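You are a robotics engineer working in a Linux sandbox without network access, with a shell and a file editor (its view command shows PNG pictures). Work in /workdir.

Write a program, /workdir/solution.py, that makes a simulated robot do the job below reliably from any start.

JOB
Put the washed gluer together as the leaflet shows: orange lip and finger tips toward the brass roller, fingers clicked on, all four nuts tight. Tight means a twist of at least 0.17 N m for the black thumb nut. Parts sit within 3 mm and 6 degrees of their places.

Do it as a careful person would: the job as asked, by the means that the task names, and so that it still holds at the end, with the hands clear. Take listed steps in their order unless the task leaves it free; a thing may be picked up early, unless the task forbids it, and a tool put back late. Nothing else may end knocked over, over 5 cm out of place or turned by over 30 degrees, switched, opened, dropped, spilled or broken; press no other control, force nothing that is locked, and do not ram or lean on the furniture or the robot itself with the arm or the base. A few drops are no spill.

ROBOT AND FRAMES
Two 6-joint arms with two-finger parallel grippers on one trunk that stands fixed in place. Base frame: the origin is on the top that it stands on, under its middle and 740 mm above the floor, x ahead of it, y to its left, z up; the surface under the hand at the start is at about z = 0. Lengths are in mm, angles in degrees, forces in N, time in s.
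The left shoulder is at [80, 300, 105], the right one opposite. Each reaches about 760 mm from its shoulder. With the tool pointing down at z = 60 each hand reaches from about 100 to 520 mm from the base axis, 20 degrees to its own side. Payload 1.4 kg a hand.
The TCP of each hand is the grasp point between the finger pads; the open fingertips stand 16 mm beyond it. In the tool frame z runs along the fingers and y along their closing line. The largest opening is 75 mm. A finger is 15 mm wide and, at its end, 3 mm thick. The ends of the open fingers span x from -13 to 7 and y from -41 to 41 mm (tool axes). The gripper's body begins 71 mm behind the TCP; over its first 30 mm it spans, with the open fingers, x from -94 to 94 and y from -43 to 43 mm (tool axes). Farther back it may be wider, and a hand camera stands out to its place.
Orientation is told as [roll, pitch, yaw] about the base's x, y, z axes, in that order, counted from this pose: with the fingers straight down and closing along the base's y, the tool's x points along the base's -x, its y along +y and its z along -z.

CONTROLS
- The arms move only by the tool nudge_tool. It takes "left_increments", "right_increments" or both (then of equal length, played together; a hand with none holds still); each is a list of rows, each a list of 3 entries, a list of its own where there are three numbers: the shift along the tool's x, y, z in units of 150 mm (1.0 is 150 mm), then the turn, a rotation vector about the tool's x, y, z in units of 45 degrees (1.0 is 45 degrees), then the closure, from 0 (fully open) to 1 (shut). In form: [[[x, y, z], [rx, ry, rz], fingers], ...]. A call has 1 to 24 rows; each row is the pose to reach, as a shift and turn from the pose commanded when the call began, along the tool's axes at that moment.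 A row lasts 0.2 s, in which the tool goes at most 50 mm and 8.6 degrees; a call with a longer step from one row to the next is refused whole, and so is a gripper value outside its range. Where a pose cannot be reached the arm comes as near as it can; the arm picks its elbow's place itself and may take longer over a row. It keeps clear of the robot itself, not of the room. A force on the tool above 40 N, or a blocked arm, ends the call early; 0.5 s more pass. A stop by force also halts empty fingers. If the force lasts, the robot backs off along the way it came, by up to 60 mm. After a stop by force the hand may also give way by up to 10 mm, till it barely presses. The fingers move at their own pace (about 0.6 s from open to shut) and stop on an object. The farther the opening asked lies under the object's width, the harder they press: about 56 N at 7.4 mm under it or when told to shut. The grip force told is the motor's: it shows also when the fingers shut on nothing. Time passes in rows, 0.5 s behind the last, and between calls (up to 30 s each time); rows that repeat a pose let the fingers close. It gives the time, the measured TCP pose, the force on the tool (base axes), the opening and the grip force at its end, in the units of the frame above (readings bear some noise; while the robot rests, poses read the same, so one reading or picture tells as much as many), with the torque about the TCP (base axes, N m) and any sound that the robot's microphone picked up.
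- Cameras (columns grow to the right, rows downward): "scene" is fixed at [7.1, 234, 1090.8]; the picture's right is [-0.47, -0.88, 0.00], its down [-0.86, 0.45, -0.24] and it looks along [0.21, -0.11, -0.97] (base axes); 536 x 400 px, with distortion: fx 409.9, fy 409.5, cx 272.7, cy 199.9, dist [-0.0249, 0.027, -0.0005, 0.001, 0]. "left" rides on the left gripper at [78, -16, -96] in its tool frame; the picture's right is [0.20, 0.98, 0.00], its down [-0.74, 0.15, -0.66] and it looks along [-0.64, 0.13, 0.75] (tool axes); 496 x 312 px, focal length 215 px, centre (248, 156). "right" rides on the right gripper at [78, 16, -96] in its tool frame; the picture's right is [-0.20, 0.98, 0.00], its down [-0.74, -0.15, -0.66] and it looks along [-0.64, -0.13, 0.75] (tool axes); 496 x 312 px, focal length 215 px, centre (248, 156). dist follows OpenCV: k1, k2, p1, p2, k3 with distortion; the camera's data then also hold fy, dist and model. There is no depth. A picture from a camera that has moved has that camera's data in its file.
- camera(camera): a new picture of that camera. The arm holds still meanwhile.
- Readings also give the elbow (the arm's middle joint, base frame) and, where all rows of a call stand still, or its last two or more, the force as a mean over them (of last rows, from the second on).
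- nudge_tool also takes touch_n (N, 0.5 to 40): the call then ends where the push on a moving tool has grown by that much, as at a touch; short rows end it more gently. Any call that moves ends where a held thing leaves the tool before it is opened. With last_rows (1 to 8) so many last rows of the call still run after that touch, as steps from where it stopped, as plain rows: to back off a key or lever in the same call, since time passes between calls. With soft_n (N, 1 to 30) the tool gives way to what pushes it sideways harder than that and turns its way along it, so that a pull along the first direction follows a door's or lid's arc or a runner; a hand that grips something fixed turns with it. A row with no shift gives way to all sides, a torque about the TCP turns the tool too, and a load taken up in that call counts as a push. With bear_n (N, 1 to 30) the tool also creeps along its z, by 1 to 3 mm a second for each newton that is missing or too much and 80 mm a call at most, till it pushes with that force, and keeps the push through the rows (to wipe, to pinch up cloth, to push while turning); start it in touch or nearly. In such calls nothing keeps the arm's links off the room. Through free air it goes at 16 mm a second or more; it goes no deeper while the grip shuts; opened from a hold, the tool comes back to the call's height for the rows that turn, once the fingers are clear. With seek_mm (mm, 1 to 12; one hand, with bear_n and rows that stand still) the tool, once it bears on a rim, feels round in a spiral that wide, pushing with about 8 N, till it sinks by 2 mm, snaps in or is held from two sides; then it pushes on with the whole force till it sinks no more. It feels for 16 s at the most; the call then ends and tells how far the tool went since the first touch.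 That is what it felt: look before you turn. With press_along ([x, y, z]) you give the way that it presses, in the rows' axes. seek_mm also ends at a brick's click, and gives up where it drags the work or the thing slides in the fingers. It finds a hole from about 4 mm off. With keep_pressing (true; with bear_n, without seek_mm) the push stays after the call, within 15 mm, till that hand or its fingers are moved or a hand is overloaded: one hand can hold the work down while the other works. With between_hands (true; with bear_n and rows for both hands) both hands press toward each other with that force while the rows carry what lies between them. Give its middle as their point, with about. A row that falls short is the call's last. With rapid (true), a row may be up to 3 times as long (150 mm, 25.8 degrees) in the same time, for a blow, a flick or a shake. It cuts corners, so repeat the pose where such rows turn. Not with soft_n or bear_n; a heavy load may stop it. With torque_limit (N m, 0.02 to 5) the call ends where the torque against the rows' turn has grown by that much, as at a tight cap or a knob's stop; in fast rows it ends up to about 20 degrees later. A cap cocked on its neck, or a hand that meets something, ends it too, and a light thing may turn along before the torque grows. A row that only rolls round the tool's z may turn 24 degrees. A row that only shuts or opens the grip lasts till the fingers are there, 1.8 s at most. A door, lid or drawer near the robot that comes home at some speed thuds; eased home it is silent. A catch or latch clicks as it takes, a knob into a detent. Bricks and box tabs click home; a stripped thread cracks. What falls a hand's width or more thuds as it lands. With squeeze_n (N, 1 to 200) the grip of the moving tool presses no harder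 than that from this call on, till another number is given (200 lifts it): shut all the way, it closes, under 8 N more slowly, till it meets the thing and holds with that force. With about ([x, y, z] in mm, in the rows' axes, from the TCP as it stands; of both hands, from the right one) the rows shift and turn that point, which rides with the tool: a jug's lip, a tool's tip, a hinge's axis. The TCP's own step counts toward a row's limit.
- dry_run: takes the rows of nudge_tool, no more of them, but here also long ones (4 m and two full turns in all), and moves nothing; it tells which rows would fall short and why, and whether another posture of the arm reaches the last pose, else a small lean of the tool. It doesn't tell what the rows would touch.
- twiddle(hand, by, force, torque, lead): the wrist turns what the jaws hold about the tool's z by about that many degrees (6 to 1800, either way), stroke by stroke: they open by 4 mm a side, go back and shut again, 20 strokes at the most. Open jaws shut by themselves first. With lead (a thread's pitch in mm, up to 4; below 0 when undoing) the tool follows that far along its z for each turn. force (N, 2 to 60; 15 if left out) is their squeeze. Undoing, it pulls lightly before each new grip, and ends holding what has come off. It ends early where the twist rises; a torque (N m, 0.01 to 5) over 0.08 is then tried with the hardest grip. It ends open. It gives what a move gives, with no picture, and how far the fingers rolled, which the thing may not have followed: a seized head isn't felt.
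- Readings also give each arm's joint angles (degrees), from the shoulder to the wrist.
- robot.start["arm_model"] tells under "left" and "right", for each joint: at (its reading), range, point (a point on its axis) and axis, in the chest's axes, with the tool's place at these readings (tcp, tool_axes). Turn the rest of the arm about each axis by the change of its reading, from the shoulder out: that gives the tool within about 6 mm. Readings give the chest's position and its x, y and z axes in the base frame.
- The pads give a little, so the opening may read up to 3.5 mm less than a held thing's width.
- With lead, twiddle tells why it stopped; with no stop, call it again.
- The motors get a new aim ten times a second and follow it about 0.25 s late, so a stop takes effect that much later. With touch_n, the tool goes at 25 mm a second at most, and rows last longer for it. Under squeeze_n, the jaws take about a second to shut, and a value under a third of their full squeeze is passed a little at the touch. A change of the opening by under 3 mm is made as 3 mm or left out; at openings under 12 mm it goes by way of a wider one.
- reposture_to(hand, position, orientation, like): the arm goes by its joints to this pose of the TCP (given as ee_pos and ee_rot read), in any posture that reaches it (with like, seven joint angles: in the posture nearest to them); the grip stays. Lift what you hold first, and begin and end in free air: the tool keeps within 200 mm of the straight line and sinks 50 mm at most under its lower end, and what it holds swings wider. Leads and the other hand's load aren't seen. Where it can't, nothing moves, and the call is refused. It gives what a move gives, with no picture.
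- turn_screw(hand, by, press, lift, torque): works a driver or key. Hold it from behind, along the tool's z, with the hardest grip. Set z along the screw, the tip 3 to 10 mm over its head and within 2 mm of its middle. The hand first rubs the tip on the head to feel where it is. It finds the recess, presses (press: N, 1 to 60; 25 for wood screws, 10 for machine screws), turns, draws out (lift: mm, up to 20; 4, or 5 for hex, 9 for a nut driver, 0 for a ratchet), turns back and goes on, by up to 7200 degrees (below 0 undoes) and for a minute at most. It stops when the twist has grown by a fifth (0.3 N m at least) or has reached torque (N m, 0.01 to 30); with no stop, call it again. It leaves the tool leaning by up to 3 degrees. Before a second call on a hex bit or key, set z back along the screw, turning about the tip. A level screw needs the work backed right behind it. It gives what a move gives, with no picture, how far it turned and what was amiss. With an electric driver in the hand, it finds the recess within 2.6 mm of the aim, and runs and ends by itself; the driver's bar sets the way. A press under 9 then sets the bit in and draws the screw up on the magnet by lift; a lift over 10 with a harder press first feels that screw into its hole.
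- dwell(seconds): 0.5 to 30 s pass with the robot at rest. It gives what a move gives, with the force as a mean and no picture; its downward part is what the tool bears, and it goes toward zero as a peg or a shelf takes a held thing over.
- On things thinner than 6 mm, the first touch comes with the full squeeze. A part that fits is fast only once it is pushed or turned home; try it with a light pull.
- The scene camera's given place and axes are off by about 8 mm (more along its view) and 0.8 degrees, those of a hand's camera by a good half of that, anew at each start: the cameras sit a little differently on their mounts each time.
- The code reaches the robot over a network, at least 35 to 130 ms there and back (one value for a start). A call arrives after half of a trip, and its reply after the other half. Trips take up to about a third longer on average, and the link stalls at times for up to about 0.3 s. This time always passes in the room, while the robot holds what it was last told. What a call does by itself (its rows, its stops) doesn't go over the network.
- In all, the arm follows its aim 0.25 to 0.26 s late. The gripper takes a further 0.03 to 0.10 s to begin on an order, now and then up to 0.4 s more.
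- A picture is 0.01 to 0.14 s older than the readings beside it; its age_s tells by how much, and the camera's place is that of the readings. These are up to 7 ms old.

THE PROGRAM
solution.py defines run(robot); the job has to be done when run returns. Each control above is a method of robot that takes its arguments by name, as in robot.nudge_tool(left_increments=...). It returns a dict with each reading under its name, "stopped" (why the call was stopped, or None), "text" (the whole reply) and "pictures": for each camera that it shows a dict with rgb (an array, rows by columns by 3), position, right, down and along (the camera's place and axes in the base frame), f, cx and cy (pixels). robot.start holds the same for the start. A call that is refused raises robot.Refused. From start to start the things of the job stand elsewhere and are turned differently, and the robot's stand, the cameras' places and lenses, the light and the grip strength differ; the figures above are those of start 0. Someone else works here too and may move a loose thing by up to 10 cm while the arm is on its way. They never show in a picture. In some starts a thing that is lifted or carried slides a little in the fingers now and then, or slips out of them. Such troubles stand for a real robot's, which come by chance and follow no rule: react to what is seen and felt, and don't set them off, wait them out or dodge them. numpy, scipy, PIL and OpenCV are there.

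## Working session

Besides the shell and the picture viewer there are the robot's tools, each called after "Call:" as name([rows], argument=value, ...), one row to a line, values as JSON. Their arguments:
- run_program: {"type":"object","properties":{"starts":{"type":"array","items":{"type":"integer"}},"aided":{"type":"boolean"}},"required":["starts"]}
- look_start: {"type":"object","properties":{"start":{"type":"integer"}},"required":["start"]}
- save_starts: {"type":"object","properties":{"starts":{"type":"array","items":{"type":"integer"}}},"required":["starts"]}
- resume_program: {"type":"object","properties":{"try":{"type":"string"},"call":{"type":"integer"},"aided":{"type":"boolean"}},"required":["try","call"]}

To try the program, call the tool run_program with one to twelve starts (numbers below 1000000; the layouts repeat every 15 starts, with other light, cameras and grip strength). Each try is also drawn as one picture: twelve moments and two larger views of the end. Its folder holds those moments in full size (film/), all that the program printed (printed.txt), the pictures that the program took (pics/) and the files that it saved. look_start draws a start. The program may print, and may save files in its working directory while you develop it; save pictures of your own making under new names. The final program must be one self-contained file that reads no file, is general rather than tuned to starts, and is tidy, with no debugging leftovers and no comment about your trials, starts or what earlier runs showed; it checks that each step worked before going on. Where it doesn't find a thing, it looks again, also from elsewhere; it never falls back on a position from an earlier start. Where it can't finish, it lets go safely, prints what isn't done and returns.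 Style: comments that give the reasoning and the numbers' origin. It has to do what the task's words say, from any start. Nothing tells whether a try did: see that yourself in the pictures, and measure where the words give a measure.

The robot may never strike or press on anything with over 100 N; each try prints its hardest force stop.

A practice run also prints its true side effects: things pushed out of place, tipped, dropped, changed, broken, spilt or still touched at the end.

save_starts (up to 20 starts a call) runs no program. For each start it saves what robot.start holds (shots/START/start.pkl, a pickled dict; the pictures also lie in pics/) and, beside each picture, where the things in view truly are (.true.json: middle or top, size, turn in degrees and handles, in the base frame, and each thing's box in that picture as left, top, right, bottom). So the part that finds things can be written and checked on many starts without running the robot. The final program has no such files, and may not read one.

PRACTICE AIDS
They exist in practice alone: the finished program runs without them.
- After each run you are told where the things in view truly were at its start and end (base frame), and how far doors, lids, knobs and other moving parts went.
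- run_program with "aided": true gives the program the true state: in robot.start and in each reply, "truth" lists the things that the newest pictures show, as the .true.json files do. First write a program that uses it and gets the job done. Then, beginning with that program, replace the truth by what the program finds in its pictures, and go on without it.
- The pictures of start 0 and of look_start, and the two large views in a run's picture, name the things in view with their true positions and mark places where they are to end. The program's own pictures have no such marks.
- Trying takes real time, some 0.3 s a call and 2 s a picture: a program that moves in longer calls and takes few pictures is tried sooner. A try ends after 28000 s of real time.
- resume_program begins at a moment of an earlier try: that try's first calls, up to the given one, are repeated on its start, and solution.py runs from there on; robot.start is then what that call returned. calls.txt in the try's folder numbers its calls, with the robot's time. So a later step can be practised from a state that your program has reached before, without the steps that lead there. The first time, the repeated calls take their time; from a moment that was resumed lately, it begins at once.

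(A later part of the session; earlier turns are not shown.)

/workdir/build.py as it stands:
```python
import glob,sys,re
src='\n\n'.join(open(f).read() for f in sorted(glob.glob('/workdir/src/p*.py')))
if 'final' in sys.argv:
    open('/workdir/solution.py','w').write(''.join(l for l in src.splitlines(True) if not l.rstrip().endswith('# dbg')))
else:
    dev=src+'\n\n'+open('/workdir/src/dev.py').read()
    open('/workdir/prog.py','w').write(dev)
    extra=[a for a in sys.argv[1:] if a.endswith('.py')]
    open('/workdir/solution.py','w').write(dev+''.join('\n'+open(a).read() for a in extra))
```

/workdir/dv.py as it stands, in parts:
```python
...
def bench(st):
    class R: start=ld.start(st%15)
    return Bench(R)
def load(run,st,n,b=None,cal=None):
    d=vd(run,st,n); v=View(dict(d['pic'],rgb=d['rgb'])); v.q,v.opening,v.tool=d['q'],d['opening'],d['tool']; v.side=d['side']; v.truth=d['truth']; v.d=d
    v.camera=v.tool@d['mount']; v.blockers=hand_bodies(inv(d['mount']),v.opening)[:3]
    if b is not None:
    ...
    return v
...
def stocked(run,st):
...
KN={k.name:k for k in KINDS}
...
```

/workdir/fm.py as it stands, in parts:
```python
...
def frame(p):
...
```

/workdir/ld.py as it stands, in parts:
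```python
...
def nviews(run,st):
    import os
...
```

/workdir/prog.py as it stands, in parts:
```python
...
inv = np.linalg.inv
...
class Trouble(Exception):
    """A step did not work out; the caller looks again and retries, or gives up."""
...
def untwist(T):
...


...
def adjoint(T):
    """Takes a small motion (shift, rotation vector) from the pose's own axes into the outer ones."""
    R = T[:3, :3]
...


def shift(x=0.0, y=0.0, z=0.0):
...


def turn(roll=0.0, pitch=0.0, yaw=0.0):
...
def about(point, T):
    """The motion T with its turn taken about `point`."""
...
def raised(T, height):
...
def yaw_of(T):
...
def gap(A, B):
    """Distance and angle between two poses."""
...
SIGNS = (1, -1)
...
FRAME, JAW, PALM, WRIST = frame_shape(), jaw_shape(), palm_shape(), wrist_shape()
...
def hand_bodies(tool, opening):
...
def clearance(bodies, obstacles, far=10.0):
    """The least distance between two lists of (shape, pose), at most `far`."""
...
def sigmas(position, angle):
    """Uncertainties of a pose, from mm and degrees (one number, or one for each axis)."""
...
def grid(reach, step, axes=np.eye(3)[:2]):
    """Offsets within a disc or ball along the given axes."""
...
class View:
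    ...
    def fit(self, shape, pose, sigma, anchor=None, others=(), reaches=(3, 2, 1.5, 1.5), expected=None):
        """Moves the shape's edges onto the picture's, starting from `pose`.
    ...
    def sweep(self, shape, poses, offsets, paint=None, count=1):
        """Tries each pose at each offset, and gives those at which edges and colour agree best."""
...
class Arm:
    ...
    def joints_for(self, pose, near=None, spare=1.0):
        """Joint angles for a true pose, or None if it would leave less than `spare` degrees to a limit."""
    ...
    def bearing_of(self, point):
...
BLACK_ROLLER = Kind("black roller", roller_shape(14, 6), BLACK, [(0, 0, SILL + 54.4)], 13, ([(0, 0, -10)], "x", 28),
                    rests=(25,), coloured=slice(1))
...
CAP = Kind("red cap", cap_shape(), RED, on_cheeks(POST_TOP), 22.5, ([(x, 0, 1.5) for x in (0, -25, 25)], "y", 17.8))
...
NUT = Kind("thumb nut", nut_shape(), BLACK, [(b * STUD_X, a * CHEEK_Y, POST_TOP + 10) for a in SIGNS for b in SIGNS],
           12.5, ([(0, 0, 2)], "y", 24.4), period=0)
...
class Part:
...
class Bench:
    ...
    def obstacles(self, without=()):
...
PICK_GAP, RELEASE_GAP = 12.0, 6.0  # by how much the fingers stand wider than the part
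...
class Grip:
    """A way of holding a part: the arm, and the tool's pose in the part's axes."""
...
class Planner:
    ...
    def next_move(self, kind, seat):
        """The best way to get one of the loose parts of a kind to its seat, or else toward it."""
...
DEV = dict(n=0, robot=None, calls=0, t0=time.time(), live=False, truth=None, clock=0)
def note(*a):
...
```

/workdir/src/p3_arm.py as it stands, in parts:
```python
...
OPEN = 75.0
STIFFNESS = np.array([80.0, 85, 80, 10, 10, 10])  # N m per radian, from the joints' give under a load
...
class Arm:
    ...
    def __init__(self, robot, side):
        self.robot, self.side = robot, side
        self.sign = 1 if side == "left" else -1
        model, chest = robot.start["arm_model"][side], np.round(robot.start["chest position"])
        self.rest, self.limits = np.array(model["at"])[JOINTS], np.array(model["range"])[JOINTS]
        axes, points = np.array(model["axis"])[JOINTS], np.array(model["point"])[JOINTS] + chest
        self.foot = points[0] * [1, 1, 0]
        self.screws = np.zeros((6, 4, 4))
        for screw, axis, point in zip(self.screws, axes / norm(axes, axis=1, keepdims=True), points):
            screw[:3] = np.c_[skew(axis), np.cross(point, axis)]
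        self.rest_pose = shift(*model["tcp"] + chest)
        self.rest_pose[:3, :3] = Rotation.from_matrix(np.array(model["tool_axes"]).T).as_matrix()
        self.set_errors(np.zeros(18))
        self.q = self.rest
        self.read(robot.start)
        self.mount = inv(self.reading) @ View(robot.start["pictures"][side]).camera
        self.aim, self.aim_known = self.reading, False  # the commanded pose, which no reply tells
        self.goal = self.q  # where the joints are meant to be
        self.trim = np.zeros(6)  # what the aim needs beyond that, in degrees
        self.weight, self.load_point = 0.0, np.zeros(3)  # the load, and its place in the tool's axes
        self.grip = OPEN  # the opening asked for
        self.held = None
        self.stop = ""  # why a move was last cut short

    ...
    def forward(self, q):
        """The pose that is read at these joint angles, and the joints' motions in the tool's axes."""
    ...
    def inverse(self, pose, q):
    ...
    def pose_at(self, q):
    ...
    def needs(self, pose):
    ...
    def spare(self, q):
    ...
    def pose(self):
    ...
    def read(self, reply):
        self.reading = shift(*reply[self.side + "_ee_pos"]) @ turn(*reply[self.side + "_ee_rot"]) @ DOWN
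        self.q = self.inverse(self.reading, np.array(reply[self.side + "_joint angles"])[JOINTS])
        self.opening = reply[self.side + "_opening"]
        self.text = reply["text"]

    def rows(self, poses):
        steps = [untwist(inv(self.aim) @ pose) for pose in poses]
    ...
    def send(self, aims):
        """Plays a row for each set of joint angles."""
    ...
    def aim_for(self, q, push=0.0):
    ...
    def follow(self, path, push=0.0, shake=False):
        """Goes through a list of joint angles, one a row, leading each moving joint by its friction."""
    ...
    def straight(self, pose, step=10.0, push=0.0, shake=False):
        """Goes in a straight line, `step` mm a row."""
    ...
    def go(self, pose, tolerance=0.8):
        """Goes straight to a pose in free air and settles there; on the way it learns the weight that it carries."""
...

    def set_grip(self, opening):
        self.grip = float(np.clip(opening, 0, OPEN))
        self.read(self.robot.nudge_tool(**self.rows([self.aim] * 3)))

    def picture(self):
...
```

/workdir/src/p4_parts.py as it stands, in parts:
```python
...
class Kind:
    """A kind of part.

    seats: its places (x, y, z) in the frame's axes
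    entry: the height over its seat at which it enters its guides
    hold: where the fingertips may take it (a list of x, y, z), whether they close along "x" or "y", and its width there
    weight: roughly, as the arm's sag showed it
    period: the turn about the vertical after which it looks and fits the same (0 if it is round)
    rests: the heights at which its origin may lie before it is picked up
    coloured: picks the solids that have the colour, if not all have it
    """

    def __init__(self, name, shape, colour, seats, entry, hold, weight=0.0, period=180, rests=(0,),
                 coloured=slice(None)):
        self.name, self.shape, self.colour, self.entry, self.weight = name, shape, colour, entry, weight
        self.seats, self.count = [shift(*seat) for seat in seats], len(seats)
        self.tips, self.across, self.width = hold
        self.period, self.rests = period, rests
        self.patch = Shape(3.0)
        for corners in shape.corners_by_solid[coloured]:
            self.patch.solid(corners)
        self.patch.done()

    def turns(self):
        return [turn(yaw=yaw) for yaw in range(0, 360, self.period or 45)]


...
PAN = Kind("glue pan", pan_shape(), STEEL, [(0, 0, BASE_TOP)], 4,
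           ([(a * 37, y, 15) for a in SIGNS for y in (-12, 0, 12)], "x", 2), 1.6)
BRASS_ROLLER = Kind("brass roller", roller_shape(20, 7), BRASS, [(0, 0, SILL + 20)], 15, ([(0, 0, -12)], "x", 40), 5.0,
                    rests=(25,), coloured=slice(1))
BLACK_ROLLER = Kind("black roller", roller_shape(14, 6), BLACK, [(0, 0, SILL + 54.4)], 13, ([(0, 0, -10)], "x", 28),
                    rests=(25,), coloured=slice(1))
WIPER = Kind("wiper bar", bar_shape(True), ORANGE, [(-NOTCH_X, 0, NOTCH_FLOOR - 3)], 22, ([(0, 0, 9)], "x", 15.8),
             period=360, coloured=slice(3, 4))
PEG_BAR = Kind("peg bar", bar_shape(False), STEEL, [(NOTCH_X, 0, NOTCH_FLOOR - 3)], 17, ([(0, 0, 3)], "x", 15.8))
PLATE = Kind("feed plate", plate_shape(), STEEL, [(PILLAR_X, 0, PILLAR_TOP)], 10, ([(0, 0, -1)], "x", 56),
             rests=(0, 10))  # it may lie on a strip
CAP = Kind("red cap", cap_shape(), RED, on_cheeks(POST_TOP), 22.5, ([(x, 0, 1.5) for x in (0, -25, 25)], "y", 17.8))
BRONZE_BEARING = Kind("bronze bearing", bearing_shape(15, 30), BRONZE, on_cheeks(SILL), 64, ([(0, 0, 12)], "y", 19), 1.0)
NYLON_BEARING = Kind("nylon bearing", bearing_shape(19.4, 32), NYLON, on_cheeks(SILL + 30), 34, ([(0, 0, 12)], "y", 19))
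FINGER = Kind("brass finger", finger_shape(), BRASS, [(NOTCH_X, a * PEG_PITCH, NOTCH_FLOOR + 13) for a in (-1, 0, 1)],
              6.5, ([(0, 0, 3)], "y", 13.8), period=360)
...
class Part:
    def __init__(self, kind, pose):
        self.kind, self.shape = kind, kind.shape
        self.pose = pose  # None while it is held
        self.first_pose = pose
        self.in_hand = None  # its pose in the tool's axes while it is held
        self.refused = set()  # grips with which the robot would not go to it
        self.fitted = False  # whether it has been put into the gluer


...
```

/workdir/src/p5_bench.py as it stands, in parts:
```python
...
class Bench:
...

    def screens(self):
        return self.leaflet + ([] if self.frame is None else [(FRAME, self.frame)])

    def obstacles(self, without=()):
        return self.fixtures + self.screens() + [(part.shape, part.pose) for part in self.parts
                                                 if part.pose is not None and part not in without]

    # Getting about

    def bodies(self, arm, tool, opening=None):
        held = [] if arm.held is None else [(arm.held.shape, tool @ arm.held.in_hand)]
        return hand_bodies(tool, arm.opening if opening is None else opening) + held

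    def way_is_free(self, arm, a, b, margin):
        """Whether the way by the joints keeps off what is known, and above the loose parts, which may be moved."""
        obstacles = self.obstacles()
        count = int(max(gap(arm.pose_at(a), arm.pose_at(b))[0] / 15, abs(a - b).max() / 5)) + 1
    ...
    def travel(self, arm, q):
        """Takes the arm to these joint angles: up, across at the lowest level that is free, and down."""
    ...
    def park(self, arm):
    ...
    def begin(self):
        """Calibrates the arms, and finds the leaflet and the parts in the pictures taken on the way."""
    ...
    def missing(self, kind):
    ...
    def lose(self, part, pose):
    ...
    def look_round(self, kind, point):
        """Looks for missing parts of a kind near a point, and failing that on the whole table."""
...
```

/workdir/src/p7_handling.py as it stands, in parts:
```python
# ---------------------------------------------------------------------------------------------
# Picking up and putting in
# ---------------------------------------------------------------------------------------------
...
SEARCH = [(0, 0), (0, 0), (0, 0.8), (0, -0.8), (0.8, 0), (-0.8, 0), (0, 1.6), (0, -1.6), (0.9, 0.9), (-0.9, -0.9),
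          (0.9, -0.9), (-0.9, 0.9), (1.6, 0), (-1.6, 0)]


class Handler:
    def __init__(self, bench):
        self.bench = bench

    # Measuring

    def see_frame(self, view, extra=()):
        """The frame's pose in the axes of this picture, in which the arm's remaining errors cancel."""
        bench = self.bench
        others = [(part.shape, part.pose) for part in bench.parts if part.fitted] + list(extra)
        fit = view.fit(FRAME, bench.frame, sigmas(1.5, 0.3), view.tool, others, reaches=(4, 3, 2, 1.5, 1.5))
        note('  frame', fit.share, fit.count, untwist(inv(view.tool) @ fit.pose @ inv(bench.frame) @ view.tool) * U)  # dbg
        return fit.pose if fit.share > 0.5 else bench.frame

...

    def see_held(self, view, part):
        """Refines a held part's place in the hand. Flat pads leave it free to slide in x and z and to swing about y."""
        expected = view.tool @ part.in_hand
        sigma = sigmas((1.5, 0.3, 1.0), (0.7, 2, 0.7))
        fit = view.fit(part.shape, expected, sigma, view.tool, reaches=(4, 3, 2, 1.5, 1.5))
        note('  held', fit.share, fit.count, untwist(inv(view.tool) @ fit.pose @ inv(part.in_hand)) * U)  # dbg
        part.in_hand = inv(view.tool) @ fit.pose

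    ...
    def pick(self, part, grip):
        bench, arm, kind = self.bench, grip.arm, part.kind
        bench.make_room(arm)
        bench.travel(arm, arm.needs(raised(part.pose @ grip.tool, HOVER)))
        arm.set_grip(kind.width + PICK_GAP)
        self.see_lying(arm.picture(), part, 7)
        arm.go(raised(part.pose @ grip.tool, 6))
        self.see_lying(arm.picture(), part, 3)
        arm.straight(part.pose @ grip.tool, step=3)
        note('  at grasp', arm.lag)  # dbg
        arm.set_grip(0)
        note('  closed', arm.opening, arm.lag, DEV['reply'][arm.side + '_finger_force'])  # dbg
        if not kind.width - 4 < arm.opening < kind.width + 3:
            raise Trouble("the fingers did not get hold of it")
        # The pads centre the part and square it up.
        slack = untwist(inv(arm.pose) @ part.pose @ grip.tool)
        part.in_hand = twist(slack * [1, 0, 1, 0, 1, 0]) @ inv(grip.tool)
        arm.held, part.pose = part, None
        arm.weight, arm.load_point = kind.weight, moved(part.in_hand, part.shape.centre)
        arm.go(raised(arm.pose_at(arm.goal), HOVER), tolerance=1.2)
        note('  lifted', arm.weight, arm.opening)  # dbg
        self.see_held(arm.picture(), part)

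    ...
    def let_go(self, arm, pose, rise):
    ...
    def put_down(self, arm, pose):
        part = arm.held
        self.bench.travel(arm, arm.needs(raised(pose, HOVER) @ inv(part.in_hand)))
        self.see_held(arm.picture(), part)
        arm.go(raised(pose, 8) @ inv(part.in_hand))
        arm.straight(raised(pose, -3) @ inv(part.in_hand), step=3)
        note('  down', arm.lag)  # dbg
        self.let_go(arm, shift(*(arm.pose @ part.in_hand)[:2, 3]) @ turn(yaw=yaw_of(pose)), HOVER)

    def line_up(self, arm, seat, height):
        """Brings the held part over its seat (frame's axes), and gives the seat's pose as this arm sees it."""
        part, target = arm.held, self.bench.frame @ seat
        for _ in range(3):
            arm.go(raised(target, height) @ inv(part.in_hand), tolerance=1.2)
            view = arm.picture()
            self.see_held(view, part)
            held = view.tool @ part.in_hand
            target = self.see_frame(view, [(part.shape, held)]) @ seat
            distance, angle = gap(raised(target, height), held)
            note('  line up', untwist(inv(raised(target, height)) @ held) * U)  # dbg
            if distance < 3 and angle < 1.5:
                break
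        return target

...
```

View /workdir/v/a.png

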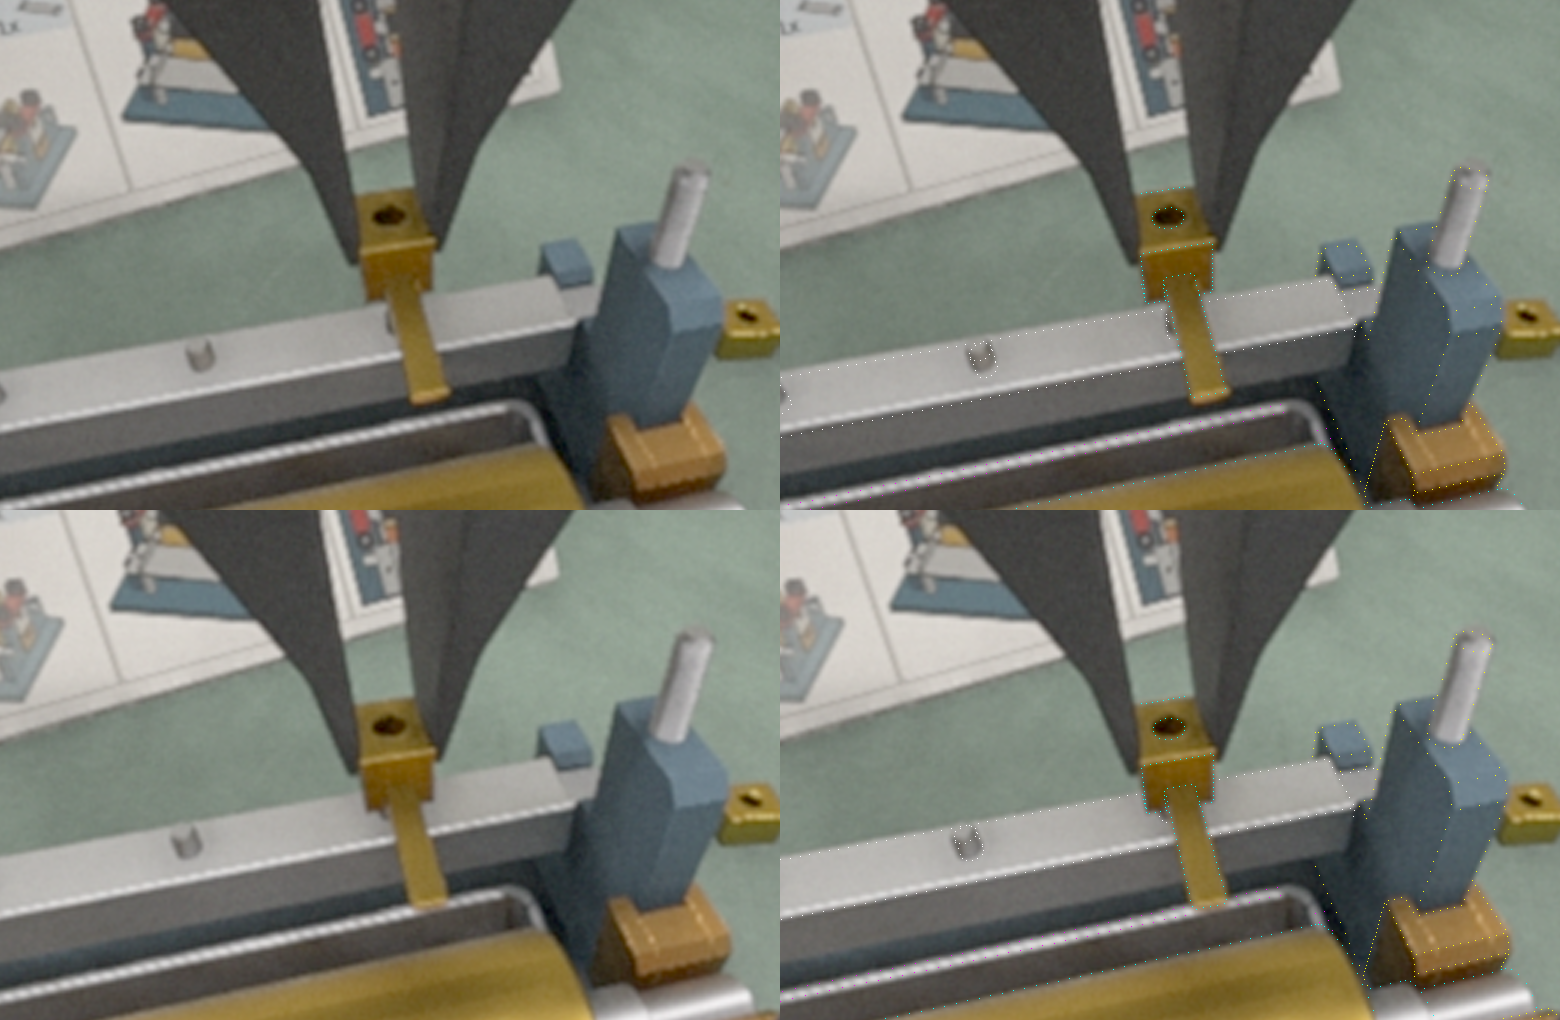

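```bash
cd /workdir && export OMP_NUM_THREADS=1 OPENBLAS_NUM_THREADS=1 && cat > t18.py <<'EOF'
from dv import *
import sys
PADS=(1.6,0,9)
def held_fit(view,kind,in_hand,reach=9,swing=15):
    shape=kind.shape; anchor=view.tool@shift(*PADS)
    expected=view.tool@in_hand
    still=view.fit(shape,expected,sigmas((0.5,0.3,0.5),(0.5,0.7,0.5)),anchor,reaches=(3,2,1.5,1.5))
    step=min(4,np.degrees(2/shape.radius))
    swings=[view.tool@about(PADS,turn(pitch=a))@in_hand for a in np.arange(-(swing//step),swing//step+1)*step]
    poses=view.sweep(shape,swings,grid(reach,1.0,view.tool[:3,[0,2]].T),count=5)
    fits=[view.fit(shape,p,sigmas((1.5,0.3,1.5),(0.7,2,0.7)),anchor,reaches=(3,2,1.5,1.5)) for p in poses]
    return still,max(fits,key=lambda f:f.share)
rng=np.random.default_rng(0)
run,st=int(sys.argv[1]),int(sys.argv[2]); last=None
for n in range(nviews(run,st)):
    v=load(run,st,n); w=v.d['world']
    if not w: continue
    H=[(KN[a],ih) for a,p,ih,f in w['parts'] if p is None]
    if not H: continue
    k,ih=H[0]; t=time.time()
    s,f=held_fit(v,k,ih); t=time.time()-t
    d=lambda a,b: (untwist(inv(v.tool@shift(*PADS))@a@inv(b)@v.tool@shift(*PADS))*U)[[0,2,4]].round(1)
    pert=about(PADS,turn(pitch=rng.uniform(-10,10)))@shift(rng.uniform(-5,5),0,rng.uniform(-5,5))
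    s2,f2=held_fit(v,k,pert@inv(v.tool)@f.pose)
    print(n,k.name[:6],'%.2f %.2f'%(s.share,f.share),d(f.pose,v.tool@ih),'| %.2f %.2f'%(s2.share,f2.share),d(f2.pose,f.pose),'%.1f'%t)
EOF
python3 t18.py 17 19 > v/a.txt & python3 t18.py 17 17 > v/b.txt; wait; cut -c1-100 v/a.txt | head -42; grep -E 'wiper|peg|brass f' v/b.txt | head -30
```

```text
35 glue p 0.75 0.75 [ 1.1  1.2 -0.9] | 0.53 0.81 [-1.1  0.6 -1. ] 0.1
36 glue p 0.67 0.87 [-0.3  0.8 -0.7] | 0.41 0.90 [-0.1 -0.2  0.2] 0.1
37 glue p 0.70 0.89 [-0.5  0.5 -0.8] | 0.62 0.90 [-0.1 -0.   0.3] 0.1
38 glue p 0.71 0.90 [-0.5  0.4 -0.8] | 0.42 0.91 [-0.  -0.3  0.3] 0.1
42 bronze 0.94 0.95 [-0.1 -0.4 -0.2] | 0.66 0.95 [ 0.1 -0.1  0.2] 0.1
43 bronze 0.92 0.92 [-0.3  0.4  0.3] | 0.55 0.93 [ 0.  -0.   0.1] 0.0
44 bronze 0.92 0.92 [-0.1  0.2  0.2] | 0.73 0.92 [-0. -0.  0.] 0.0
45 bronze 0.44 0.53 [-1.  -2.4 12.9] | 0.45 0.61 [  6.1  -3.3 -10.6] 0.0
49 bronze 0.96 0.95 [ 0.3 -0.  -0.2] | 0.65 0.96 [ 0.  -0.  -0.1] 0.0
50 bronze 0.93 0.94 [-0.4  0.6  0.7] | 0.73 0.93 [ 0.3 -0.2 -1.8] 0.0
51 bronze 0.93 0.93 [ 0.1  0.1 -1.8] | 0.74 0.93 [-0.1  0.2  0.3] 0.1
52 bronze 0.56 0.49 [3.4 7.  3.4] | 0.49 0.46 [7.9 1.2 5.2] 0.1
56 brass  0.74 0.86 [ 2.1 -0.9 -0.3] | 0.52 0.81 [-0.4 -0.4  0.7] 0.1
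57 brass  0.77 0.86 [ 1.5 -0.6 -0.5] | 0.66 0.88 [-0.3 -0.3  0.5] 0.1
58 brass  0.84 0.92 [ 0.6  0.  -0.3] | 0.60 0.91 [0. 0. 0.] 0.1
59 brass  0.91 0.90 [0.  0.1 0. ] | 0.49 0.83 [ 0.5 -0.1 -0.1] 0.1
63 wiper  0.77 0.83 [ 0.4  0.3 -0.4] | 0.29 0.89 [ 0.5  0.9 -0.7] 0.1
64 wiper  0.84 0.84 [ 0.1 -0.   0.4] | 0.58 0.82 [-0.   0.1 -0. ] 0.1
65 wiper  0.82 0.85 [-0.1  0.5 -0.4] | 0.69 0.83 [ 0.1 -0.4 -1. ] 0.1
66 wiper  0.88 0.92 [ 0.   0.9 -0.3] | 0.51 0.92 [ 0.   0.1 -0. ] 0.1
67 wiper  0.62 0.85 [-0.1  0.4  3.8] | 0.47 0.85 [ 0.1 -0.5  0.2] 0.1
68 wiper  0.74 0.85 [-0.5  0.4  3.7] | 0.82 0.86 [-0.1 -0.3  0.1] 0.1
69 wiper  0.64 0.90 [-0.8  0.7  3.2] | 0.48 0.90 [0.1 0.5 1.3] 0.1
70 wiper  0.63 0.90 [-1.   1.1  5.2] | 0.36 0.90 [ 0.  -0.3  0.2] 0.1
71 wiper  0.68 0.87 [-0.7  1.1  3.8] | 0.77 0.89 [0.  0.3 1. ] 0.1
72 wiper  0.87 0.89 [-1.   1.1  1.6] | 0.42 0.90 [-0.  -0.6 -0.5] 0.1
73 wiper  0.36 0.76 [ 3.2 -0.6 -4.7] | 0.33 0.80 [-3.9  1.8  0.7] 0.1
74 wiper  0.60 0.83 [-0.9  2.  -4.6] | 0.72 0.84 [-0.   1.  -0.5] 0.1
75 wiper  0.61 0.83 [-0.6  1.2 -4.5] | 0.73 0.82 [ 0.   0.2 -0.1] 0.1
76 wiper  0.77 0.81 [-1.2  1.1 -1. ] | 0.41 0.87 [0.1 0.2 0.5] 0.1
80 peg ba 0.67 0.72 [ 0.2 -1.  -0.1] | 0.43 0.73 [-1.2  2.3 -1.5] 0.1
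81 peg ba 0.71 0.73 [ 2.7 -2.4  0.9] | 0.41 0.76 [-2.1  1.3  0.2] 0.1
82 peg ba 0.76 0.75 [ 0.2 -0.5  0.4] | 0.42 0.74 [-0.4  0.5  0.7] 0.1
83 peg ba 0.46 0.68 [-0.3 -0.1  4.5] | 0.36 0.69 [ 0.9 -1.1  0.9] 0.1
84 peg ba 0.52 0.71 [-0.5  0.2  3.2] | 0.48 0.66 [ 1.2 -1.2  1.6] 0.1
85 peg ba 0.59 0.64 [ 0.3 -0.6  4.2] | 0.47 0.66 [0.6 0.2 0.9] 0.1
86 peg ba 0.48 0.67 [1.1 2.8 3.4] | 0.31 0.67 [-0.2 -0.1 -0.3] 0.1
87 peg ba 0.57 0.70 [-0.1  3.6  1.2] | 0.47 0.67 [-0.7  0.4  0.1] 0.1
88 peg ba 0.52 0.68 [0.1 1.8 3.7] | 0.47 0.68 [ 0.2 -0.2 -0.4] 0.1
89 peg ba 0.56 0.65 [0.5 1.6 2.7] | 0.42 0.71 [0.3 0.  1.7] 0.1
90 peg ba 0.55 0.63 [1.4 0.3 2.9] | 0.43 0.69 [ 1.4 -0.8  1.6] 0.1
91 peg ba 0.57 0.66 [ 2.4 -0.6  3.8] | 0.44 0.67 [-2.8  2.5  0.7] 0.1
70 wiper  0.78 0.88 [ 1.  -0.4 -0.7] | 0.42 0.87 [-0.7  0.6 -0. ] 0.1
71 wiper  0.89 0.90 [ 0.1 -0.4  0.6] | 0.55 0.88 [0.  0.2 0.6] 0.1
72 wiper  0.89 0.90 [ 0.1 -0.5  0.2] | 0.54 0.89 [ 0.  -0.1  0. ] 0.1
73 wiper  0.87 0.89 [-0.2  0.8 -0.8] | 0.34 0.87 [ 0.1 -0.2  0.3] 0.1
77 peg ba 0.74 0.75 [ 0.3 -0.5 -0.3] | 0.30 0.75 [ 0.6 -0.5  0.1] 0.1
78 peg ba 0.59 0.70 [-1.6  2.  -0.4] | 0.58 0.79 [-0.4  0.7 -0.5] 0.1
79 peg ba 0.67 0.71 [ 0.5 -0.8  1.4] | 0.43 0.77 [-0.5  0.3 -0.4] 0.1
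80 peg ba 0.38 0.68 [ 1.8 -2.7  5.8] | 0.35 0.70 [-0.6  0.4  0.2] 0.1
81 peg ba 0.39 0.65 [ 2.2 -2.6  5.4] | 0.42 0.72 [-0.9  1.  -0.2] 0.1
82 peg ba 0.54 0.65 [-0.6  0.9  0.6] | 0.32 0.65 [ 0.9 -0.6 -0.1] 0.1
83 peg ba 0.71 0.70 [ 0.6 -0.9  0.1] | 0.31 0.74 [-0.6  0.5  0.3] 0.1
84 peg ba 0.41 0.69 [ 0.4 -0.4  5.2] | 0.37 0.70 [ 0.2 -0.7  1. ] 0.1
85 peg ba 0.81 0.84 [ 1.  -0.3  0.5] | 0.50 0.83 [-0.5  0.3  0.1] 0.1
```

```bash
cd /workdir && export OMP_NUM_THREADS=1 OPENBLAS_NUM_THREADS=1 && cat > t19.py <<'EOF'
from dv import *
# stroke ranges for the nuts
for run,st in ((13,18),(12,15),(12,22)):
    b=stocked(run,st); print(st,b.frame[:2,3],yaw_of(b.frame))
    b.parts=[]
    for k in (CAP,BLACK_ROLLER):
        for s in k.seats: b.parts.append(Part(k,b.frame@s))
    for seat in NUT.seats:
        obst=b.obstacles()+[(NUT.shape,raised(b.frame@s,0)) for s in NUT.seats if s is not seat]
        for arm in b.arms:
            out=[]
            for lean in range(-28,29,7):
                g=Grip(arm,NUT,(0,0,3),0,lean); ok=[]
                for yaw in range(-200,201,10):
                    p=raised(b.frame@seat,10)@turn(yaw=yaw+arm.bearing_of((b.frame@seat)[:3,3]))@g.tool
                    q=arm.joints_for(p,spare=3)
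                    if q is not None and clearance(hand_bodies(raised(p,-10),32),obst)>2 and abs(yaw)<180: ok.append(yaw)
                if ok:
                    runs=np.split(ok,np.flatnonzero(np.diff(ok)>10)+1); r=max(runs,key=len); out.append(f'{lean}:{r[0]}..{r[-1]}')
            if out: print(seat[:2,3],arm.side,' '.join(out))
EOF
python3 t19.py; python3 -c "
from dv import *
b=bench(0)
print(b.arms[0].limits)"
```

```text
18 [342.99  57.83] -0.6024564460951575
[28. 90.] left -28:90..130 -21:-120..-80 -14:-120..-80 -7:-120..-60 0:-120..120 7:-110..110 14:-110..110 21:-90..100 28:-90..90
[28. 90.] right -28:-120..-120
[-28.  90.] left -28:-130..-80 -21:-130..-70 -14:60..130 -7:-120..120 0:-120..120 7:-110..110 14:-110..110 21:-100..100 28:-90..100
[-28.  90.] right -28:-120..-120 -21:-120..-120 28:-40..40
[ 28. -90.] left -28:110..120 -21:-120..-110 -14:-120..-110 -7:-120..-120 14:-40..50 21:-60..60 28:-70..70
[ 28. -90.] right -28:-120..-100 -21:-120..-90 -14:-120..-90 -7:-120..-90 0:-120..-80 7:-110..100 14:-90..90 21:-80..80 28:-80..80
[-28. -90.] left -28:-120..-100 -21:-120..-100 -14:-120..-100 -7:-120..-100 0:100..120 7:-60..60 14:-70..80 21:-80..80 28:-80..80
[-28. -90.] right -28:90..130 -21:-120..-80 -14:-120..-80 -7:-120..-70 0:-120..120 7:-110..110 14:-110..110 21:-100..90 28:-90..90
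15 [356.92  46.06] -2.74291041498673
[28. 90.] left -28:100..130 -21:-120..-90 -14:-120..-90 -7:-110..-90 0:-110..-80 7:-90..90 14:-80..90 21:-80..80 28:-80..80
[28. 90.] right -28:-120..-120 28:0..10
[-28.  90.] left -28:-120..-90 -21:90..130 -14:-120..-80 -7:-120..-70 0:-110..120 7:-110..120 14:-90..100 21:-90..90 28:-80..90
[-28.  90.] right -28:-120..-110 -21:-120..-120 28:-40..50
[ 28. -90.] left -28:120..130 -21:-120..-110 21:-40..50 28:-60..60
[ 28. -90.] right -28:-120..-90 -21:-120..-90 -14:-120..-90 -7:-120..-90 0:-110..-70 7:-110..110 14:-90..90 21:-80..90 28:-80..80
[-28. -90.] left -28:-120..-100 -21:-120..-100 -14:-120..-110 -7:120..120 14:-50..50 21:-60..70 28:-70..70
[-28. -90.] right -28:90..130 -21:-120..-80 -14:-120..-80 -7:-120..-60 0:-110..120 7:-110..120 14:-110..110 21:-90..100 28:-90..90
22 [358.99  64.22] 0.8995916492015982
[28. 90.] left -28:90..130 -21:-120..-90 -14:-120..-80 -7:-120..-70 0:-120..120 7:-110..110 14:-100..100 21:-90..90 28:-90..90
[-28.  90.] left -28:-130..-90 -21:-130..-80 -14:70..130 -7:40..120 0:-120..120 7:-110..110 14:-110..110 21:-100..100 28:-90..90
[-28.  90.] right -28:120..120 28:-30..30
[ 28. -90.] left -28:110..120 -21:-120..-110 -14:110..120 -7:120..120 14:-30..30 21:-60..60 28:-70..60
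[ 28. -90.] right -28:-120..-110 -21:100..120 -14:-120..-110 -7:110..120 14:-60..60 21:-70..70 28:-70..70
[-28. -90.] left -28:-120..-100 -21:-120..-100 -14:-120..-100 -7:-120..-110 0:120..120 14:-70..70 21:-70..70 28:-70..70
[-28. -90.] right -28:-130..-100 -21:-130..-100 -14:90..120 -7:90..120 0:90..110 7:-70..90 14:-80..80 21:-80..80 28:-80..80
[[-148.  173.]
 [ -88.  118.]
 [   2.  175.]
 [ -88.   88.]
 [   2.  178.]
 [-118.  118.]]
```

```bash
cd /workdir && export OMP_NUM_THREADS=1 OPENBLAS_NUM_THREADS=1 && python3 - <<'EOF'
import re
p='src/p4_parts.py'; s=open(p).read()
s=s.replace('''    coloured: picks the solids that have the colour, if not all have it
    """

    def __init__(self, name, shape, colour, seats, entry, hold, weight=0.0, period=180, rests=(0,),
                 coloured=slice(None)):
''','''    coloured: picks the solids that have the colour, if not all have it
    ledge: for what spans the cheeks, the height over its seat at which its shoulders would catch on them
    aside: how far along x it has to keep off its seat while it comes down past the caps
    """

    def __init__(self, name, shape, colour, seats, entry, hold, weight=0.0, period=180, rests=(0,),
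                 coloured=slice(None), ledge=None, aside=0.0):
''')
s=s.replace('''        self.period, self.rests = period, rests
''','''        self.period, self.rests, self.ledge, self.aside = period, rests, ledge, aside
''')
s=s.replace('''5.0,
                    rests=(25,), coloured=slice(1))''','''5.0,
                    rests=(25,), coloured=slice(1), ledge=11.2)''')
s=s.replace('''"x", 28),
                    rests=(25,), coloured=slice(1))''','''"x", 28),
                    2.0, rests=(25,), coloured=slice(1), ledge=7.0)''')
s=s.replace('''"x", 15.8),
             period=360, coloured=slice(3, 4))''','''"x", 15.8),
             1.2, period=360, coloured=slice(3, 4), ledge=16.9)''')
s=s.replace('''([(0, 0, 3)], "x", 15.8))''','''([(0, 0, 3)], "x", 15.8),
               1.5, ledge=16.9)''')
s=s.replace('''"x", 56),
             rests=(0, 10))''','''"x", 56),
             1.5, rests=(0, 10), aside=-5.0)''')
s=s.replace('''        self.first_pose = pose
''','''        self.first_pose = self.taken_from = pose
''')
open(p,'w').write(s)

p='src/p3_arm.py'; s=open(p).read()
s=s.replace('''    def set_grip(self, opening):
        self.grip = float(np.clip(opening, 0, OPEN))
        self.read(self.robot.nudge_tool(**self.rows([self.aim] * 3)))
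''','''    def set_grip(self, opening, squeeze=200):
        self.grip = float(np.clip(opening, 0, OPEN))
        self.read(self.robot.nudge_tool(**self.rows([self.aim] * 3), squeeze_n=squeeze))

    def twist_about(self, point):
        """The clockwise torque (N m) about the vertical through a point that the joints' give tells of."""
        moments = STIFFNESS * np.radians(self.inverse(self.aim, self.q) - self.trim - self.q)
        turning = adjoint(inv(self.pose) @ shift(*point))[:, 5]
        return -moments @ np.linalg.solve(self.forward(self.q + self.offsets)[1], turning)
''')
s=s.replace('''        self.text = reply["text"]
''','''        self.text = reply["text"]
        self.clicked = self.clicked or "click" in self.text
''')
s=s.replace('''        self.q = self.rest
        self.read''','''        self.q, self.clicked = self.rest, False
        self.read''')
open(p,'w').write(s)

p='src/p7_handling.py'; s=open(p).read()
a=s.index('    def see_held'); b=s.index('    # Picking up')
s=s[:a]+'''    def see_held(self, view, part, others=()):
        """Finds a held part's place in the hand. Flat pads leave it free to slide in x and z and to swing about y."""
        expected, pads = view.tool @ part.in_hand, view.tool @ shift(*PADS)
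        step = min(4, np.degrees(2 / part.shape.radius))
        swung = [view.tool @ about(PADS, turn(pitch=angle)) @ part.in_hand for angle in grid(15, step, [[1]])[:, 0]]
        starts = [expected] + view.sweep(part.shape, swung, grid(9, 1.0, view.tool[:3, [0, 2]].T), count=5)
        fits = [view.fit(part.shape, start, sigmas((1.2, 0.3, 1.2), (0.7, 3, 0.7)), pads, others, expected=expected)
                for start in starts]
        fit = max(fits, key=lambda fit: fit.share + 0.03 * (fit is fits[0]))
        note('  held', fit.share, fit.count, untwist(inv(pads) @ fit.pose @ inv(expected) @ pads) * U)  # dbg
        part.in_hand = inv(view.tool) @ fit.pose

    def see_seat(self, view, part, seat):
        """The pose of a part's seat in the axes of this picture."""
        held = [(part.shape, view.tool @ part.in_hand if part.pose is None else part.pose)]
        frame = self.see_frame(view, held)
        if part.kind is FINGER:  # the peg bar has 0.8 mm of play, which the pegs share
            bar = frame @ PEG_BAR.seats[0]
            others = held + [(FRAME, frame)] + self.bench.assembly(but=PEG_BAR)
            fit = view.fit(PEG_BAR.shape, bar, sigmas((0.5, 0.8, 0.4), (0.2, 0.5, 0.2)), others=others)
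            note('  pegs', fit.share, fit.count, untwist(inv(bar) @ fit.pose) * U)  # dbg
            frame = fit.pose @ inv(PEG_BAR.seats[0])
        return frame @ seat

'''+s[b:]
s=s.replace('''        others = [(part.shape, part.pose) for part in bench.parts if part.fitted] + list(extra)
        fit = view.fit(FRAME, bench.frame, sigmas(1.5, 0.3), view.tool, others, reaches=(4, 3, 2, 1.5, 1.5))''','''        fit = view.fit(FRAME, bench.frame, sigmas(1.5, 0.3), view.tool, bench.assembly() + list(extra), (4, 3, 2, 1.5, 1.5))''')
s=s.replace("fit.share > 0.5 else bench.frame","fit.share > 0.4 else bench.frame")
s=s.replace('''        arm.held, part.pose = part, None
''','''        arm.held, part.pose, part.taken_from = part, None, part.pose
''')
s=s.replace('''shift(*(arm.pose @ part.in_hand)[:2, 3]) @ turn''','''shift(*(arm.pose @ part.in_hand)[:2, 3], pose[2, 3]) @ turn''')
a=s.index('    def line_up'); 
s=s[:a]+'''    def line_up(self, arm, seat, offset):
        """Brings the held part to an offset from its seat (frame's axes), and gives the seat's pose as this arm sees it."""
        part, target = arm.held, self.bench.frame @ seat
        for _ in range(3):
            arm.go(offset @ target @ inv(part.in_hand), tolerance=1.2)
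            view = arm.picture()
            self.see_held(view, part)
            target = self.see_seat(view, part, seat)
            distance, angle = gap(offset @ target, view.tool @ part.in_hand)
            note('  line up', untwist(inv(offset @ target) @ view.tool @ part.in_hand) * U)  # dbg
            if distance < 3 and angle < 1.5:
                break
        return target

    def height_over(self, arm, target):
        return (inv(target) @ arm.pose @ arm.held.in_hand)[2, 3]

    def one_end_first(self, arm, target):
        """Gets a bar or roller between the cheeks, which leave it less than 1 mm to either side and have no lead-in.

        Tipped by 3.5 degrees, one end goes in while the other is 10 mm higher. Slid against the low end's cheek,
        the part has all its play at the other end.
        """
        part, kind = arm.held, arm.held.kind
        ways = []
        for end in SIGNS:
            steps = [(-3, kind.entry + 10, 3.5), (-3, kind.ledge - 0.5, 3.5), (3.5, kind.ledge - 0.5, 3.5),
                     (2.5, kind.ledge - 6, 0), (0, kind.ledge - 6, 0)]
            way = [target @ shift(0, end * y, z) @ turn(roll=-end * tip) @ inv(part.in_hand) for y, z, tip in steps]
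            joints = [arm.joints_for(tool, arm.goal) for tool in way]
            if all(q is not None for q in joints):
                ways.append((min(arm.spare(q) for q in joints), end, way))
        if not ways:
            raise Trouble("it is out of reach")
        _, end, way = max(ways)
        arm.go(way[0], tolerance=0.8)
        log = []  # dbg
        for tool in way[1:]:
            arm.straight(tool, step=2.5)
            log.append('%.1f,%.1f,%.1f,%.1f' % tuple((untwist(inv(target) @ arm.pose @ arm.held.in_hand) * U)[:4]))  # dbg
        note('  end first', end, *log)  # dbg

    def sink(self, arm, target):
        """Lowers the held part onto its seat with a few newtons, shaking it where it is held up."""
        stalls, height = 0, self.height_over(arm, target)
        log = []  # dbg
        while stalls < 3 and height > 1.0:
            # The arm yields 2 mm to a newton, so 9 mm of lead press with 4.5 N at most.
            goal = max(height - 9, -3)
            arm.straight(raised(target, goal) @ inv(arm.held.in_hand), step=3, push=1.5 * stalls, shake=stalls > 0)
            before, height = height, self.height_over(arm, target)
            stalls = 0 if height < before - 5 else stalls + 1
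            log.append('%.1f,%.1f,%.1f' % tuple(untwist(inv(target) @ arm.pose @ arm.held.in_hand)[:3]))  # dbg
        note('  sink', *log)  # dbg
        return height

    def click_on(self, arm, target):
        """Presses a finger onto its peg, harder and harder till it clicks."""
        arm.clicked, force = False, 4.0
        while force < 28 and not arm.clicked:
            force += 4
            arm.follow([arm.goal] * 2, push=force)
            note('  push', force, untwist(inv(target) @ arm.pose @ arm.held.in_hand) * U, DEV['reply'][arm.side + '_wrist_force'])  # dbg
        for force in np.arange(force, 0, -4):
            arm.follow([arm.goal], push=force)
        return self.height_over(arm, target)

    def approach(self, arm, seat):
        kind = arm.held.kind
        offset = shift(*self.bench.frame[:3, 0] * kind.aside) @ shift(z=kind.entry + 14)
        self.bench.travel(arm, arm.needs(offset @ self.bench.frame @ seat @ inv(arm.held.in_hand)))
        self.line_up(arm, seat, offset)

    def insert(self, arm, seat):
        part, kind = arm.held, arm.held.kind
        self.approach(arm, seat)
        for dx, dy in SEARCH:
            target = shift(dx, dy) @ self.line_up(arm, seat, shift(z=kind.entry + (10 if kind.ledge else 5)))
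            if kind.ledge:
                self.one_end_first(arm, target)
            else:
                arm.go(raised(target, kind.entry + 4) @ inv(part.in_hand), tolerance=0.5)
            height = self.sink(arm, target)
            if kind is FINGER and height < kind.entry:
                height = self.click_on(arm, target)
            if height <= 1.0 or arm.clicked:
                view = arm.picture()  # dbg
                note('  bottom', untwist(inv(self.see_seat(view, part, seat)) @ view.tool @ part.in_hand) * U)  # dbg
                arm.clicked = False
                return target
        raise Trouble("it does not go in")

    def check_seated(self, arm, part, seat):
        view = arm.picture()
        target = self.see_seat(view, part, seat)
        others = [(FRAME, target @ inv(seat))] + self.bench.assembly()
        fit = view.fit(part.shape, target, sigmas(2, 2), others=others, reaches=(4, 3, 2, 1.5, 1.5))
        note('  seated', fit.share, fit.count, untwist(inv(target) @ fit.pose) * U)  # dbg

    def recover(self):
        """Leaves both hands empty and in free air, whatever went wrong."""
        for arm in self.bench.arms:
            part = arm.held
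            if part:
                arm.set_grip(arm.grip)
                if "left the tool" in arm.stop or abs(arm.opening - part.kind.width) > 4:
                    self.bench.lose(part, arm.pose @ part.in_hand)
                    arm.held, arm.weight, arm.trim, arm.load_point = None, 0.0, np.zeros(6), np.zeros(3)
                else:
                    self.put_down(arm, part.taken_from)
            elif arm.grip == 0:
                arm.set_grip(arm.opening + PICK_GAP)
            arm.stop = ""
'''
s=s.replace('''class Handler:''','''PADS = (1.6, 0, 9)  # the middle of the fingertips' hold, in the tool's axes


class Handler:''').replace("(-1.6, 0)]\n\n\nPADS","(-1.6, 0)]\nPADS")
open(p,'w').write(s)

p='src/p5_bench.py'; s=open(p).read()
s=s.replace('''    # Getting about
''','''    def assembly(self, but=None):
        return [(part.shape, part.pose) for part in self.parts if part.fitted and part.kind is not but]

    # Getting about
''')
open(p,'w').write(s)
EOF
cat > e2.py <<'EOF'
def nut_test(b, h, arm, seat, hard):
    part = arm.held; obst = b.obstacles()
    centre = (b.frame @ seat)[:3, 3]
    def ok(yaw):
        tool = shift(*centre) @ turn(yaw=yaw) @ inv(part.in_hand)
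        return arm.joints_for(raised(tool, 26), spare=2) is not None and arm.joints_for(tool, spare=2) is not None and clearance(hand_bodies(tool, 33), obst) > 1.5
    yaws = [y for y in range(-360, 361, 5) if ok(y)]
    r = max(np.split(yaws, np.flatnonzero(np.diff(yaws) > 5) + 1), key=len); lo, hi = r[0], r[-1]
    mid = (lo + hi) / 2; lo, hi = max(lo, mid - 75), min(hi, mid + 75)
    note('  range', lo, hi)
    s = inv(b.frame) @ shift(*centre) @ turn(yaw=hi)
    h.approach(arm, s)
    t = h.line_up(arm, s, shift(z=NUT.entry + 5))
    arm.go(raised(t, NUT.entry + 4) @ inv(part.in_hand), tolerance=0.5)
    height = h.sink(arm, t); c = t[:3, 3]
    def at(yaw, z): return shift(*c) @ shift(z=z) @ turn(yaw=yaw) @ inv(part.in_hand)
    def arc(a, b_, z, push=0.0, step=7):
        path = [arm.goal]
        for y in np.linspace(a, b_, int(abs(a - b_) / step) + 2)[1:]: path.append(arm.joints_for(at(y, z), path[-1], 0))
        arm.follow(path[1:], push)
    def st(): return '%.1f,%.1f,%.1f/%.2f' % (*((arm.pose @ part.in_hand)[:3, 3] - c), arm.twist_about(c))
    def see():
        v = arm.picture(); tt = h.see_seat(v, part, s)
        f = max([v.fit(NUT.shape, raised(tt, z), sigmas((0.5, 0.5, 3), 1)) for z in range(0, 15, 2)], key=lambda f: f.share)
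        return (f.pose[:3, 3] - tt[:3, 3]), f.share
    squeezes = [200] + [15] * 60; tight = 0
    for k in range(45):
        sq = 200 if k == 0 else (15, 15, 25, 35, 200, 200)[tight]
        if k: arm.set_grip(0, sq)
        log = [st()]; ys = np.linspace(hi, lo, 4)
        for a, b_ in zip(ys, ys[1:]):
            arc(a, b_, height, 2.0 if k < 4 else 0.5); log.append(st())
        tw = arm.twist_about(c); force = DEV['reply'][arm.side + '_finger_force']; tq = DEV['reply'][arm.side + '_torque']
        arm.send([arm.aim_for(arm.q)]); arm.set_grip(33)
        arc(lo, hi, height, step=8)
        p, share = see(); height = p[2]
        note('  stroke', k, sq, force, *log, tq[2], p, share)
        if tw > 0.2 or tight: tight += 1
        if tight >= (6 if hard else 2): break
        arm.straight(at(hi, height))
    arm.held, part.pose, part.fitted, arm.weight = None, shift(*c), True, 0.0
    arm.set_grip(33); arm.straight(raised(arm.pose_at(arm.goal), 25))

@guarded
def run(robot):
    b = Bench(robot); h = Handler(b); pl = Planner(b)
    DEV['world'] = lambda: dict(frame=b.frame, parts=[(p.kind.name, p.pose, p.in_hand, p.fitted) for p in b.parts], leaflet=[p for _, p in b.leaflet])
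    b.begin()
    for k in PAN,BRONZE_BEARING,BRASS_ROLLER,WIPER,PEG_BAR,FINGER,NYLON_BEARING,BLACK_ROLLER,CAP,NUT,PLATE:
        for n, seat in enumerate(k.seats):
            for i in range(4):
              try:
                if b.missing(k): b.look_round(k, b.last_seen.get(k, b.frame[:3, 3]))
                p = pl.next_move(k, seat); arm = p.grip.arm
                note('==', k.name, p.grip.key, p.seated, untwist(p.target)*U)
                h.pick(p.part, p.grip)
                if not p.seated:
                    h.put_down(arm, p.target); continue
                s = inv(b.frame) @ p.target
                if k is NUT:
                    nut_test(b, h, arm, seat, n == 1); break
                t = h.insert(arm, s)
                h.let_go(arm, p.target, k.entry + 14)
                h.check_seated(arm, p.part, s); p.part.fitted = True
                break
              except Trouble as e:
                note('TROUBLE', e); h.recover()
    for a in b.arms: b.park(a)
EOF
python3 build.py e2.py && python3 -c "import solution"
```

```text
(no output)
```

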